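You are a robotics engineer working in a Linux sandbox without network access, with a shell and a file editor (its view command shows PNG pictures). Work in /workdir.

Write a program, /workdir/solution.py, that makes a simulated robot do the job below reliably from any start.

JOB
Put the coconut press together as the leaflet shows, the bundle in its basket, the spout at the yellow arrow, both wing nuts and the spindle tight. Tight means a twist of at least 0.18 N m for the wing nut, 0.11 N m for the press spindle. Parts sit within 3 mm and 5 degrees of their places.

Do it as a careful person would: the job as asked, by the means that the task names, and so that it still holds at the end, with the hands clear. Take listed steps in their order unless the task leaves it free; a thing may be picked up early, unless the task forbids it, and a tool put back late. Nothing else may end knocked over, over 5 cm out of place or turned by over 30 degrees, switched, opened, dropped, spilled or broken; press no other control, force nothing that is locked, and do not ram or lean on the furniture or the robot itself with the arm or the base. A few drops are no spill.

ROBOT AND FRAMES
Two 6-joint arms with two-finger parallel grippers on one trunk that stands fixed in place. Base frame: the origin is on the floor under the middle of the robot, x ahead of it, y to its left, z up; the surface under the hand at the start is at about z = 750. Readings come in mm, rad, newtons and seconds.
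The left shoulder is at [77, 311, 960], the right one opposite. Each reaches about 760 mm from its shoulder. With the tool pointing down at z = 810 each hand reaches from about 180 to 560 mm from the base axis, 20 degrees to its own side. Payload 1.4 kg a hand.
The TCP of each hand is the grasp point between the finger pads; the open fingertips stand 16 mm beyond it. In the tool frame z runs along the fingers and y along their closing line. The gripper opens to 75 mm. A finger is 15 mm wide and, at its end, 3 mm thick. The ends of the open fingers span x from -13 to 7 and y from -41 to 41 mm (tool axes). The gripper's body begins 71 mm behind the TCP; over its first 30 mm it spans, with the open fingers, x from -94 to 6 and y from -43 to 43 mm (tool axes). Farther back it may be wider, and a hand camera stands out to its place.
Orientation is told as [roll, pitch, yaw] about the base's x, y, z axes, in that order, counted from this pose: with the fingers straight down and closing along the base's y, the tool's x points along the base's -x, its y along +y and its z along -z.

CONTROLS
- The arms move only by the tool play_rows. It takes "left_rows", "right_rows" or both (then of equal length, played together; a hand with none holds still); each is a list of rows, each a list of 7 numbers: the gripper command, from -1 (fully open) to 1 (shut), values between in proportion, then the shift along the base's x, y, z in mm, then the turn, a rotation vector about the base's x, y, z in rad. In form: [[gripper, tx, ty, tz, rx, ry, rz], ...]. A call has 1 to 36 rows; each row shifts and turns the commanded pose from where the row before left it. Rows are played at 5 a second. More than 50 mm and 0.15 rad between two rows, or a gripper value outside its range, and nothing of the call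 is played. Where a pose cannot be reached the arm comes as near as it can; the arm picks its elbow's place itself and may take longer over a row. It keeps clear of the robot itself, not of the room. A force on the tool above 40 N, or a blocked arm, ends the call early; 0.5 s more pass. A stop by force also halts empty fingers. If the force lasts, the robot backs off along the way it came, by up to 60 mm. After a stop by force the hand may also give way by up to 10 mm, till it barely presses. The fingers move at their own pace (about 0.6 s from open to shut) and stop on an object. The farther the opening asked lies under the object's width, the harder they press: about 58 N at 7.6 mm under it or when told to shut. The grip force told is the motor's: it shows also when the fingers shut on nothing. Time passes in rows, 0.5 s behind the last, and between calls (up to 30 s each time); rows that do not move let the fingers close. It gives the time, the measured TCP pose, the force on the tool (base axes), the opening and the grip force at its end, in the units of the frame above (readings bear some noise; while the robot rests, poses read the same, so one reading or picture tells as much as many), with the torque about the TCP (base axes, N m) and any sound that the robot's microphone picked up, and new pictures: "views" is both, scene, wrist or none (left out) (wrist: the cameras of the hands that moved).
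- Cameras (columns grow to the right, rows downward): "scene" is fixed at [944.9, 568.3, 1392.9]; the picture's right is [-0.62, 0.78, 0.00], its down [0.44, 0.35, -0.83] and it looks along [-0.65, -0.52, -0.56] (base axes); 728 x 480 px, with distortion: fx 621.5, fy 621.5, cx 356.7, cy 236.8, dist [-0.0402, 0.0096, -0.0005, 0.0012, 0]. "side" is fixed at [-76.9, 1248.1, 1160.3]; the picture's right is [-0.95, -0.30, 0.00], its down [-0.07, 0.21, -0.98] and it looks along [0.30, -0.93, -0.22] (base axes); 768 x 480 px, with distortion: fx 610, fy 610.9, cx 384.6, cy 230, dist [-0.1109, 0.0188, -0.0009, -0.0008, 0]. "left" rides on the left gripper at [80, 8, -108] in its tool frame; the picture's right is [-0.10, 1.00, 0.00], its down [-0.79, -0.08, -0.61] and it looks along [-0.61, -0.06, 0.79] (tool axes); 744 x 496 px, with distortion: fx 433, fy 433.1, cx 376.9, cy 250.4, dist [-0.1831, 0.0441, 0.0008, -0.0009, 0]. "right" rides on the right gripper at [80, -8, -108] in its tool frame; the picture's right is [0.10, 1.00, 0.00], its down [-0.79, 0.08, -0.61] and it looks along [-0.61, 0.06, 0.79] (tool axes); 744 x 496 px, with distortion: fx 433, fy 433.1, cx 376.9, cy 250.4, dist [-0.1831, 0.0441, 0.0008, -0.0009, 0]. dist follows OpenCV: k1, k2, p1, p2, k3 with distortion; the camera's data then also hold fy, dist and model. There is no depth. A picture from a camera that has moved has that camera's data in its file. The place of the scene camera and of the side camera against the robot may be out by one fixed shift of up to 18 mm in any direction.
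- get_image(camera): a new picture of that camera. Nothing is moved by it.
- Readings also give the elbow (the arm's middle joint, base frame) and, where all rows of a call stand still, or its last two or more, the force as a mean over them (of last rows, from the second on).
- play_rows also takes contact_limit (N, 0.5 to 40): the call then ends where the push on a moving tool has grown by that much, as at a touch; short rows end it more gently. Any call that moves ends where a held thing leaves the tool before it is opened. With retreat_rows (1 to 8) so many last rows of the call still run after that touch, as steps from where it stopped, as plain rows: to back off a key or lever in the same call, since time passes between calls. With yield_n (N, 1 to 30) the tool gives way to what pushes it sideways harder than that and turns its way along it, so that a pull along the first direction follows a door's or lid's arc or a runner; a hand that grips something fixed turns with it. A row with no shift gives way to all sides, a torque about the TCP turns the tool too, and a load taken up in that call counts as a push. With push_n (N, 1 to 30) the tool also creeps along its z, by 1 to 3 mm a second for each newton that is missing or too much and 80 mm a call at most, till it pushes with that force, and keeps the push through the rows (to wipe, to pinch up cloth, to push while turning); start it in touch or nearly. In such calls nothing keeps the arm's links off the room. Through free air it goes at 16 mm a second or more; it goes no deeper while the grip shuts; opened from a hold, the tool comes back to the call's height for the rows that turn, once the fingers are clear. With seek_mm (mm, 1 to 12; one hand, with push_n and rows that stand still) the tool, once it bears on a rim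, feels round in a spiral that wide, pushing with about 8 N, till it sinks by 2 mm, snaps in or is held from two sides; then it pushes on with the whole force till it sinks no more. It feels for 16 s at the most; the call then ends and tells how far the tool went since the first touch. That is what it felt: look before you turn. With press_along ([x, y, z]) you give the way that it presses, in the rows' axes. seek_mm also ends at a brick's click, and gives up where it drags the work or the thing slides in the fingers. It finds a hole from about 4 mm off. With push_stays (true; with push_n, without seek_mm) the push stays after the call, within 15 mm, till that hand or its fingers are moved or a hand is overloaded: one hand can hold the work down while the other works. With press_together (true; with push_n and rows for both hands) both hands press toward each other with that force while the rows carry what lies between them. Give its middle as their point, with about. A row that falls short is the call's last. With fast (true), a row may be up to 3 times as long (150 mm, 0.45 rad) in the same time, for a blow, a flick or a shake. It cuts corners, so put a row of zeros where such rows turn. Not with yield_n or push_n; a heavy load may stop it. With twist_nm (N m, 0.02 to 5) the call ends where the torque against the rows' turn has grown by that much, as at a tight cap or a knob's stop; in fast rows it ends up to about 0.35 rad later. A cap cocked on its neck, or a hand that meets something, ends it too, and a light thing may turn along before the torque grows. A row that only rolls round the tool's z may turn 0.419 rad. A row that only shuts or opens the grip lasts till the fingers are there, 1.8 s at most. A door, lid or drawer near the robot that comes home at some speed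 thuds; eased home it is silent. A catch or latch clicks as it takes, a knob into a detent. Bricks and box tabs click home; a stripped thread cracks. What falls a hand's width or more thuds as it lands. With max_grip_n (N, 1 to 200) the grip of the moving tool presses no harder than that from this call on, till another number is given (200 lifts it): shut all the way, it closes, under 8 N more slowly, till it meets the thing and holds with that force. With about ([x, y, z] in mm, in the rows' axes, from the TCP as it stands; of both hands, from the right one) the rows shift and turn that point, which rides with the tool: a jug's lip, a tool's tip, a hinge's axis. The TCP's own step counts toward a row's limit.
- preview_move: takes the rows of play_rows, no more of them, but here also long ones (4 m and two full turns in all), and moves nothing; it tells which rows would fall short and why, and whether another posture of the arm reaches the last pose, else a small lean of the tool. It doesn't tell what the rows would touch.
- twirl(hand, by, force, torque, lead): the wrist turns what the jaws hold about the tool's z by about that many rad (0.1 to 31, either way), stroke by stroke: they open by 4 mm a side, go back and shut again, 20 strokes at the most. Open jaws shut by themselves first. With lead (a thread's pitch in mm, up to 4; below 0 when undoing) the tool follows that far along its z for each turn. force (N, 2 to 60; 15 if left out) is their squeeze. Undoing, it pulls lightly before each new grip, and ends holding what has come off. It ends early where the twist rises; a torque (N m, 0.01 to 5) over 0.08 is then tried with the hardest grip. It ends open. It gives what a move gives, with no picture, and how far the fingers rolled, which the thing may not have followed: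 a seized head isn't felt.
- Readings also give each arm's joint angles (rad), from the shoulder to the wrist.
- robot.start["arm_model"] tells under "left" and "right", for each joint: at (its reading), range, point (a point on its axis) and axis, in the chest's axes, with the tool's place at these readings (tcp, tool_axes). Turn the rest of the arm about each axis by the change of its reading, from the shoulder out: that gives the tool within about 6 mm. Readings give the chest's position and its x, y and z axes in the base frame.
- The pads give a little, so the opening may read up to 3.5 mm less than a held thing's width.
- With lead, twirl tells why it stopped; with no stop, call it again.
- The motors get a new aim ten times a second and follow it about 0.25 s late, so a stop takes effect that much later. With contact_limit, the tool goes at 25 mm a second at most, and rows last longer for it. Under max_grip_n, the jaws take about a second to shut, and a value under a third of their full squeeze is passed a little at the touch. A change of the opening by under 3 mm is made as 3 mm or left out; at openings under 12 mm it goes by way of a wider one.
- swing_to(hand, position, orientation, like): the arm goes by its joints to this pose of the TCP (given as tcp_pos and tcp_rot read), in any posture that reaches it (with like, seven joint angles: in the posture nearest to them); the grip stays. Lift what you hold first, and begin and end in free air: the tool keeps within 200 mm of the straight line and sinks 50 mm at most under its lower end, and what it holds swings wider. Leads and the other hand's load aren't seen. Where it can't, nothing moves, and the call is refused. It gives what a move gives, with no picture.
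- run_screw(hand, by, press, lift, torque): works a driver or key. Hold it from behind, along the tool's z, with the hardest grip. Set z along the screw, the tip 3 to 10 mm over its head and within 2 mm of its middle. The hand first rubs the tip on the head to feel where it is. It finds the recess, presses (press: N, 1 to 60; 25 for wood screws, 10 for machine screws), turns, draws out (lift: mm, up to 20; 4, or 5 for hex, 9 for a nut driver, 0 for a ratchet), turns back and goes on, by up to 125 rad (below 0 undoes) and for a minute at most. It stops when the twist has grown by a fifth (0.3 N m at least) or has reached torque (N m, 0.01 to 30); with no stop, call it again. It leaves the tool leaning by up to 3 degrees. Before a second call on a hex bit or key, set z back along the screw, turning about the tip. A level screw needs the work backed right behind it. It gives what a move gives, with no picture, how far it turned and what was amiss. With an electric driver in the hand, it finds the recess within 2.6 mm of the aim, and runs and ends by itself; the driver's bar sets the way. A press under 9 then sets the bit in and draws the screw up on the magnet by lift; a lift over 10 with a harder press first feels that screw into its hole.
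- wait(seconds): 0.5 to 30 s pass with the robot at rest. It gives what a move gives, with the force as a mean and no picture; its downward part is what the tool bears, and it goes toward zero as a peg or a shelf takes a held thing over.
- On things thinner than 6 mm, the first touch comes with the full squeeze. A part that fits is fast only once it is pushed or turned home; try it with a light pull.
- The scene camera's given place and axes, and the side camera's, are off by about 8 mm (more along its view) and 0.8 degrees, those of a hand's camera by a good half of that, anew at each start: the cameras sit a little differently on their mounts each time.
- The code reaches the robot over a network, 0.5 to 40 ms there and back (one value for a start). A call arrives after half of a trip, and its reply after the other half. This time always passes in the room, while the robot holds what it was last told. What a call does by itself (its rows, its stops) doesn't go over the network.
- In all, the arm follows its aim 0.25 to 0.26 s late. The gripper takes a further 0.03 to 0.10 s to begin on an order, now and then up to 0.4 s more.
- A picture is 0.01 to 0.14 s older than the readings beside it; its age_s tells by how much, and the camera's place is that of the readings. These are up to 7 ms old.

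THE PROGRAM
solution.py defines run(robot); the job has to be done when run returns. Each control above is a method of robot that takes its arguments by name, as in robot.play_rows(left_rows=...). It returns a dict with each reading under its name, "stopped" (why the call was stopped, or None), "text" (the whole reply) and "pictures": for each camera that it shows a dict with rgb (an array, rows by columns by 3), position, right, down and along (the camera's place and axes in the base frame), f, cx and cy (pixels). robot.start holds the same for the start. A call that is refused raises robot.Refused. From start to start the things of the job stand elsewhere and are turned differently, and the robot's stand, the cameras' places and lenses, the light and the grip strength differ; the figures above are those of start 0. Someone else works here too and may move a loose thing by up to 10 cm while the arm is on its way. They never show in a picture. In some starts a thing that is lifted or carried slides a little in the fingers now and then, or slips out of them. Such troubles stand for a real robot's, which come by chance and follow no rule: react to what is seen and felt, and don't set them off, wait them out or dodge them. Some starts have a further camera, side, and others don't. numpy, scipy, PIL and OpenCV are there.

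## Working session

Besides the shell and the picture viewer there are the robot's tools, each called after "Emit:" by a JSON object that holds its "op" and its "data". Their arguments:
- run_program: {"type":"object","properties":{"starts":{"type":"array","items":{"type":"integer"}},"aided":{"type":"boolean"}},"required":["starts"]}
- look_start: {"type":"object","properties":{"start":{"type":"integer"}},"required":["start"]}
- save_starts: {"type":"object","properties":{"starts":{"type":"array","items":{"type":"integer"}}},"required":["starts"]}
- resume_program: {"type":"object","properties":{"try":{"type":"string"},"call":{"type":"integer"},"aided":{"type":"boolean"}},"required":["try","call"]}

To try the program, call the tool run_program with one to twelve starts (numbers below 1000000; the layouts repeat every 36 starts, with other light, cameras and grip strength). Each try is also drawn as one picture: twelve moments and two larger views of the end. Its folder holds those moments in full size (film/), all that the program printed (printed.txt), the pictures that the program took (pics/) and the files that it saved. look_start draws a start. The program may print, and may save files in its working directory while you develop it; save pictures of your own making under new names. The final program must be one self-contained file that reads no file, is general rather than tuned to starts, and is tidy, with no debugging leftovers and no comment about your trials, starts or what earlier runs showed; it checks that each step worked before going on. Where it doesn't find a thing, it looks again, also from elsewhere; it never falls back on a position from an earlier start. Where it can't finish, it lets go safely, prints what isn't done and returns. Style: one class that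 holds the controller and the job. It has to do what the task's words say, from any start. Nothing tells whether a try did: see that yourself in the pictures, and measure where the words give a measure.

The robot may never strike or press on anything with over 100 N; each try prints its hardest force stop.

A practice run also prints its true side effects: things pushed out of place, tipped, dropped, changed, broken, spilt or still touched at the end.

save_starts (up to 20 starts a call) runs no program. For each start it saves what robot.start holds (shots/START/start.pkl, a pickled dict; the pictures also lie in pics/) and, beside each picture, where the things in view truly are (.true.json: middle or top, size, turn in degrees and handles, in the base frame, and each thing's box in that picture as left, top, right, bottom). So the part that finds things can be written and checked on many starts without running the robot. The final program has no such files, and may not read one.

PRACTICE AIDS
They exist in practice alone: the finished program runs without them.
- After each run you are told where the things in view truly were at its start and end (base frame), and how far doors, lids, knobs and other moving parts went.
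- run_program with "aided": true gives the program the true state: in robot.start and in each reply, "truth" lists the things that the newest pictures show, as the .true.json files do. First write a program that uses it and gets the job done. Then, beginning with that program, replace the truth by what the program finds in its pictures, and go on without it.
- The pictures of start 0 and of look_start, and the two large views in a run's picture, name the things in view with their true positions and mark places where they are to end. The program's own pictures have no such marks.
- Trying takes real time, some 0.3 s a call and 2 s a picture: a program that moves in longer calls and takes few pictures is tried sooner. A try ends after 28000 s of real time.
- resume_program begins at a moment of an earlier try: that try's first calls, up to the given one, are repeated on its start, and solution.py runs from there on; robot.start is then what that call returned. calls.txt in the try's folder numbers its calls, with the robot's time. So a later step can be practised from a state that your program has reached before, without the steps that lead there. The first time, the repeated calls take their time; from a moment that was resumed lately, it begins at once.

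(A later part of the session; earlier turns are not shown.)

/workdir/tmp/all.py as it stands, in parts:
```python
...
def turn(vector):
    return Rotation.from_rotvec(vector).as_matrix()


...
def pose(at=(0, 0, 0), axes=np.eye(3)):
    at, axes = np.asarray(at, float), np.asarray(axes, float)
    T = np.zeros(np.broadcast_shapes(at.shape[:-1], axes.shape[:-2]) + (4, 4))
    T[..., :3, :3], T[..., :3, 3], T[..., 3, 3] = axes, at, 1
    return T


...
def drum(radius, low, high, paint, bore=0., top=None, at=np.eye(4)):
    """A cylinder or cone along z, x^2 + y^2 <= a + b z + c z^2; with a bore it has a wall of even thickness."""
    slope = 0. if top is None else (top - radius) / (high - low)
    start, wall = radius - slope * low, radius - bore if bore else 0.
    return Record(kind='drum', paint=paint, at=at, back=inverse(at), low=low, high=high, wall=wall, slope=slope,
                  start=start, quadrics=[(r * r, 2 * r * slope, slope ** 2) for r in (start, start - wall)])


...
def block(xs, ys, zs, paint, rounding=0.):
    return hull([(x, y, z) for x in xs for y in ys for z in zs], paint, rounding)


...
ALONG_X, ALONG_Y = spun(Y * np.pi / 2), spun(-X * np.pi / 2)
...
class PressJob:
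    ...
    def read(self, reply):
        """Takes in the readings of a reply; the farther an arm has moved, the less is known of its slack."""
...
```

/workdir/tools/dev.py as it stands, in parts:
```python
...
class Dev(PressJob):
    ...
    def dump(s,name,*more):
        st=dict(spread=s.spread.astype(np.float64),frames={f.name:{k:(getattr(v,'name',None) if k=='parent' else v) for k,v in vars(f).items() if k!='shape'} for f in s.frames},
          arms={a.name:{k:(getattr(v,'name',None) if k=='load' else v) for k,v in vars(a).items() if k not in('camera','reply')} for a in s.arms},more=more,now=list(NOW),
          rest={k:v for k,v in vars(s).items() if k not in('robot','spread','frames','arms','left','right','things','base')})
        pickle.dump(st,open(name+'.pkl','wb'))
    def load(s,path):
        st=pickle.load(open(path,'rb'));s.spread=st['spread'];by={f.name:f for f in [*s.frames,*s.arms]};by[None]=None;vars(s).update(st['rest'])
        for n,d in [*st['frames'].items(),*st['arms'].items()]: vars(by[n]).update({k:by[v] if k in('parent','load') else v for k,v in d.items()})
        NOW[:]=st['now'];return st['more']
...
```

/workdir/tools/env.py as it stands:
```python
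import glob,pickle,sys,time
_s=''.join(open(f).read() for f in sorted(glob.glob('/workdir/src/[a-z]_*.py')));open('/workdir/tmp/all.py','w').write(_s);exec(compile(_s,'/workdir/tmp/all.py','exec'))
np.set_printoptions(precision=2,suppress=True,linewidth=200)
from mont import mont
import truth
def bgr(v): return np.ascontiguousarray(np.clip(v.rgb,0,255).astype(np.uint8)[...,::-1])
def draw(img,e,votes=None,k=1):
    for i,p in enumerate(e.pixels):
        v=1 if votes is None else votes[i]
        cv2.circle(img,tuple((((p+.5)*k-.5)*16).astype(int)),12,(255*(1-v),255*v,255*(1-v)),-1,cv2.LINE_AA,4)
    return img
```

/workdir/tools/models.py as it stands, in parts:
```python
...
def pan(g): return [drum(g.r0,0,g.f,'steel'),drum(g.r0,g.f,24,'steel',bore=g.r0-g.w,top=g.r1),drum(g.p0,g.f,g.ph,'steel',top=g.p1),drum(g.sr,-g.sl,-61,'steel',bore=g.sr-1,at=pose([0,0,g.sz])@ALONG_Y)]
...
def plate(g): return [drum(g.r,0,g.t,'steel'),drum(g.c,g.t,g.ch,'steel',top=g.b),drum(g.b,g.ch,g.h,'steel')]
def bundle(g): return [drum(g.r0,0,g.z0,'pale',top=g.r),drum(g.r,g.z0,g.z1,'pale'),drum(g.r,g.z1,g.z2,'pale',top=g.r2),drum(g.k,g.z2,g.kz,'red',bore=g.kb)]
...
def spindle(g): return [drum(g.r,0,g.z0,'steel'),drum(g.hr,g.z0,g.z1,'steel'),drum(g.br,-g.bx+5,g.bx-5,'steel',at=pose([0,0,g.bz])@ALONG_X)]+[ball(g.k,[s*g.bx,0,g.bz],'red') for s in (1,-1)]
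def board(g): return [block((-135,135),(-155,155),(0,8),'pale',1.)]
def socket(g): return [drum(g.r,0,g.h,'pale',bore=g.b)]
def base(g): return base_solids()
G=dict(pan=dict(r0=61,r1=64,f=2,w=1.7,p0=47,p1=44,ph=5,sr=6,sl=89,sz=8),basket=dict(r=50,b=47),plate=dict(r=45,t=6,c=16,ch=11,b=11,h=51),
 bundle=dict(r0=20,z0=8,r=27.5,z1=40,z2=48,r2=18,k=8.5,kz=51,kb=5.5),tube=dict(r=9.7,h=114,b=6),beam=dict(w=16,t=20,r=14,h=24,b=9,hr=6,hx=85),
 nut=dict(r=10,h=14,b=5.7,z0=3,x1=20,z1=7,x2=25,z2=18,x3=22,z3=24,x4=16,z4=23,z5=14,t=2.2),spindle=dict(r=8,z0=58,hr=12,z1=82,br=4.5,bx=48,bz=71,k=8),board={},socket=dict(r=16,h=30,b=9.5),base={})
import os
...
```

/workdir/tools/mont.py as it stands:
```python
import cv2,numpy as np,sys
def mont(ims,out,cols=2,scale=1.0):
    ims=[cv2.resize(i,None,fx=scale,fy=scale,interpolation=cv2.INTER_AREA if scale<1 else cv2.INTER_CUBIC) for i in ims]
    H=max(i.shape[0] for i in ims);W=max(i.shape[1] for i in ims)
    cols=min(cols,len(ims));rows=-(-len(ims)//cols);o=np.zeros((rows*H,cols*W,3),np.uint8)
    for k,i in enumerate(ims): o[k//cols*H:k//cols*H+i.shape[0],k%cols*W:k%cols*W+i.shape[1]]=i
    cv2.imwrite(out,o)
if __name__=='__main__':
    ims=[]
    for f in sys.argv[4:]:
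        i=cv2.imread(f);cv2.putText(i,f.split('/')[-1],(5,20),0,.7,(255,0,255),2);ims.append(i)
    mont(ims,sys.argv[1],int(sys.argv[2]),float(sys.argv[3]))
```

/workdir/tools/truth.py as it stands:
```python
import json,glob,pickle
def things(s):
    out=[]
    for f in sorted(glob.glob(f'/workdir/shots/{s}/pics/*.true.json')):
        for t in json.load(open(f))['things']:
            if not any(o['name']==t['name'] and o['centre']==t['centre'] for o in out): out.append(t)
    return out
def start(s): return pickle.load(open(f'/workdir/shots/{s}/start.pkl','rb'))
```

View /workdir/tmp/a.png

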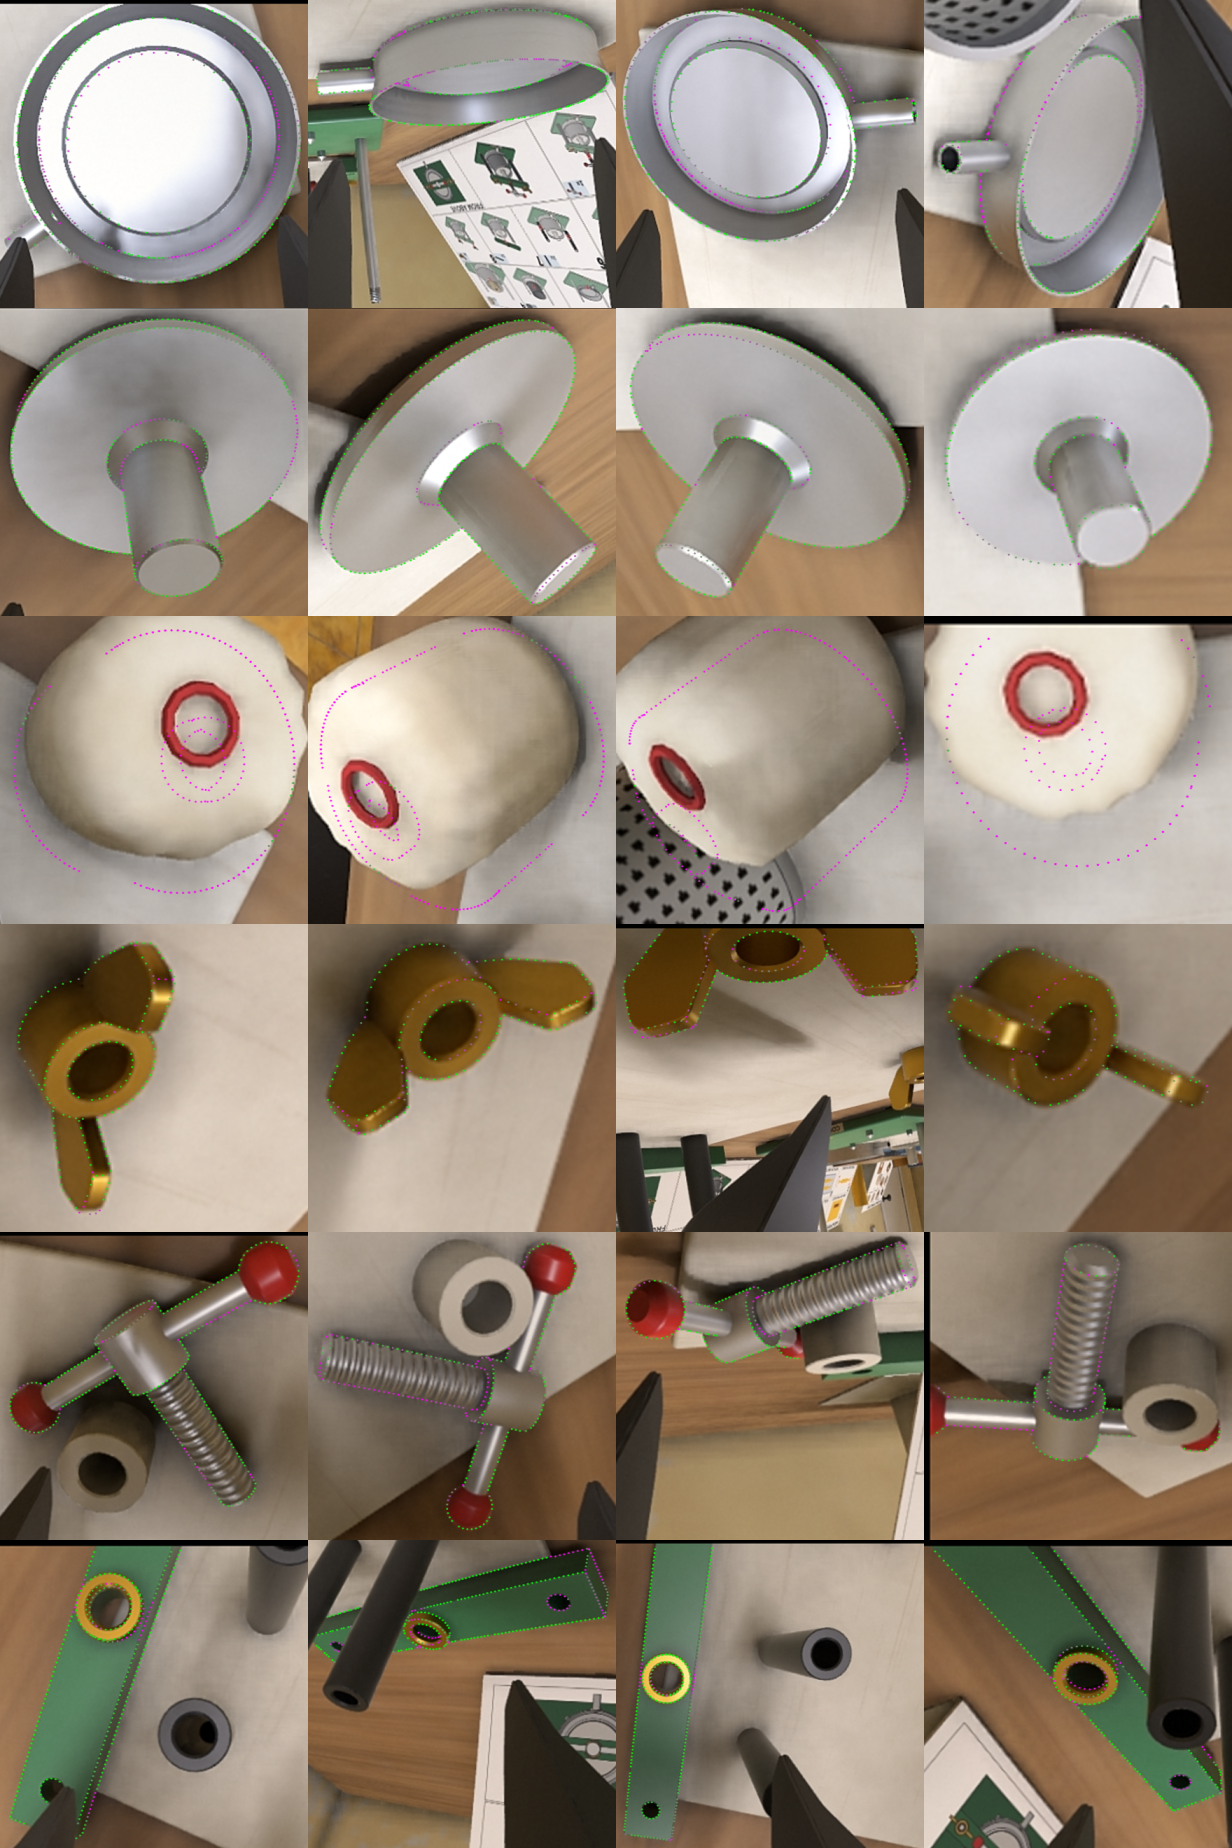

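```bash
cd /workdir/tools; python3 - <<'EOF'
import re,pickle,numpy as np
s=open('models.py').read()
s=re.sub(r"def pan\(g\).*\n","def pan(g): return [drum(g.rb,0,g.f,'steel',top=g.r0),drum(g.r0,g.f,24,'steel',bore=g.r0-1.2,top=g.r1),drum(g.p0,g.f,g.ph,'steel',top=g.p1),drum(g.sr,-g.sl,-61,'steel',bore=g.sr-1,at=pose([0,0,g.sz])@ALONG_Y)]\n",s)
s=re.sub(r"def plate\(g\).*\n","def plate(g): return [drum(g.r,g.z0,g.t,'steel'),drum(g.c,g.t,g.ch,'steel',top=g.b),drum(g.b,g.ch,g.h,'steel'),drum(g.b,g.h,51,'steel',top=g.b1)]\n",s)
s=re.sub(r"def bundle\(g\).*\n","def bundle(g): return [drum(g.r0,0,g.z0,'pale',top=g.r),drum(g.r,g.z0,g.z1,'pale',top=g.r1),drum(g.r1,g.z1,g.z2,'pale',top=g.r2),drum(g.k,g.kz-1,g.kz,'red',bore=g.kb)]\n",s)
s=s.replace("pan=dict(","pan=dict(rb=58,").replace("plate=dict(","plate=dict(z0=1,b1=11,").replace("bundle=dict(","bundle=dict(r1=27,")
s=s.replace("[block((-135,135),(-155,155),(0,8),'pale',1.)]","[block((-g.a,g.a),(-g.b,g.b),(g.z,8),'pale',1.)]").replace("board={}","board=dict(a=135,b=155,z=0)")
open('models.py','w').write(s)
G=pickle.load(open('G.pkl','rb'));G['pan'].update(f=2.5,r0=60.5,w=1.2);G['plate']=dict(r=45,t=6,c=16,ch=11,b=12,h=50,z0=1.2);G['bundle']=dict(r0=22,z0=6,r=27,z1=42,z2=50,r2=16,k=8.5,kz=51.5,kb=5.5);pickle.dump(G,open('G.pkl','wb'))
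from env import *
O,C=pickle.load(open('ba.pkl','rb'));O['bundle']=pose([223.5,394.5,758.5]);O['board']=pose([383,325,750],turn(Z*np.radians(-85.6)));O['plate']=O['plate']@pose([0,0,-1.4]);pickle.dump((O,C),open('ba.pkl','wb'))
EOF
sed -i "s/for out,ks in ((.*)): mont/for out,ks in (('a','pan bundle board'),): mont/" ba.py; python3 ba.py 3 3 >/dev/null; python3 ba.py 4 1.2 | tail -13;  python3 -c "
import cv2
cv2.imwrite('../tmp/a.png',cv2.resize(cv2.imread('../tmp/a.png'),None,fx=.7,fy=.7,interpolation=cv2.INTER_AREA))"
```

```text
3 {'pan': 0.69, 'basket': 0.74, 'plate': 0.72, 'bundle': 0.4, 'tube': 0.83, 'beam': 0.77, 'nut': 0.74, 'spindle': 0.7, 'board': 0.74, 'socket': 0.74, 'base': 0.6}
pan {'rb': 58.59, 'r0': 60.26, 'r1': 63.88, 'f': 0.88, 'w': 1.2, 'p0': 44.72, 'p1': 43.09, 'ph': 8.94, 'sr': 5.77, 'sl': 88.94, 'sz': 8.92}
basket {'r': 49.65, 'b': 46.4}
plate {'z0': 1.75, 'b1': 11.07, 'r': 44.89, 't': 6.04, 'c': 15.72, 'ch': 10.99, 'b': 11.93, 'h': 49.91}
bundle {'r1': 27.37, 'r0': 22.08, 'z0': 4.94, 'r': 27.26, 'z1': 43.65, 'z2': 50.74, 'r2': 20.04, 'k': 8.47, 'kz': 50.01, 'kb': 5.8}
tube {'r': 9.78, 'h': 113.61, 'b': 5.87}
beam {'w': 16.11, 't': 17.72, 'r': 14.1, 'h': 23.45, 'b': 9.84, 'hr': 5.75, 'hx': 85.24}
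nut {'r': 10.13, 'h': 12.73, 'b': 6.0, 'z0': -0.03, 'x1': 16.51, 'z1': 4.58, 'x2': 24.98, 'z2': 14.18, 'x3': 23.59, 'z3': 23.01, 'x4': 14.38, 'z4': 22.89, 'z5': 11.64, 't': 1.78}
spindle {'r': 7.79, 'z0': 57.83, 'hr': 12.0, 'z1': 79.29, 'br': 4.87, 'bx': 47.98, 'bz': 69.96, 'k': 9.22}
board {'a': 134.78, 'b': 154.74, 'z': 1.51}
socket {'r': 15.92, 'h': 29.65, 'b': 8.61}
base {}
pan [480.7  245.71 757.83] -69.8 0.1; basket [292.54 282.16 758.28] 101.4 0.2; plate [403.58 467.7  757.58] 96.1 9.8; bundle [223.35 395.88 759.73] 0.0 0.4; tube [ 462.3  -179.64  757.71] -83.1 0.1; tube2 [ 470.29 -239.32  757.67] -83.2 0.0; beam [ 527.97 -202.24  757.83] -78.5 0.2; nut [ 270.43 -249.98  757.42] -148.3 0.1; nut2 [ 282.09 -375.14  757.47] 165.4 0.1; spindle [ 425.27 -333.93  765.22] 50.9 86.1; board [382.46 326.88 749.49] -85.4 0.1; board2 [ 384.04 -275.99  748.98] -82.4 0.0; socket [ 478.21 -334.4   757.55] 0.1 0.7; base [390.02  26.04 750.21] 18.4 0.1; 
```

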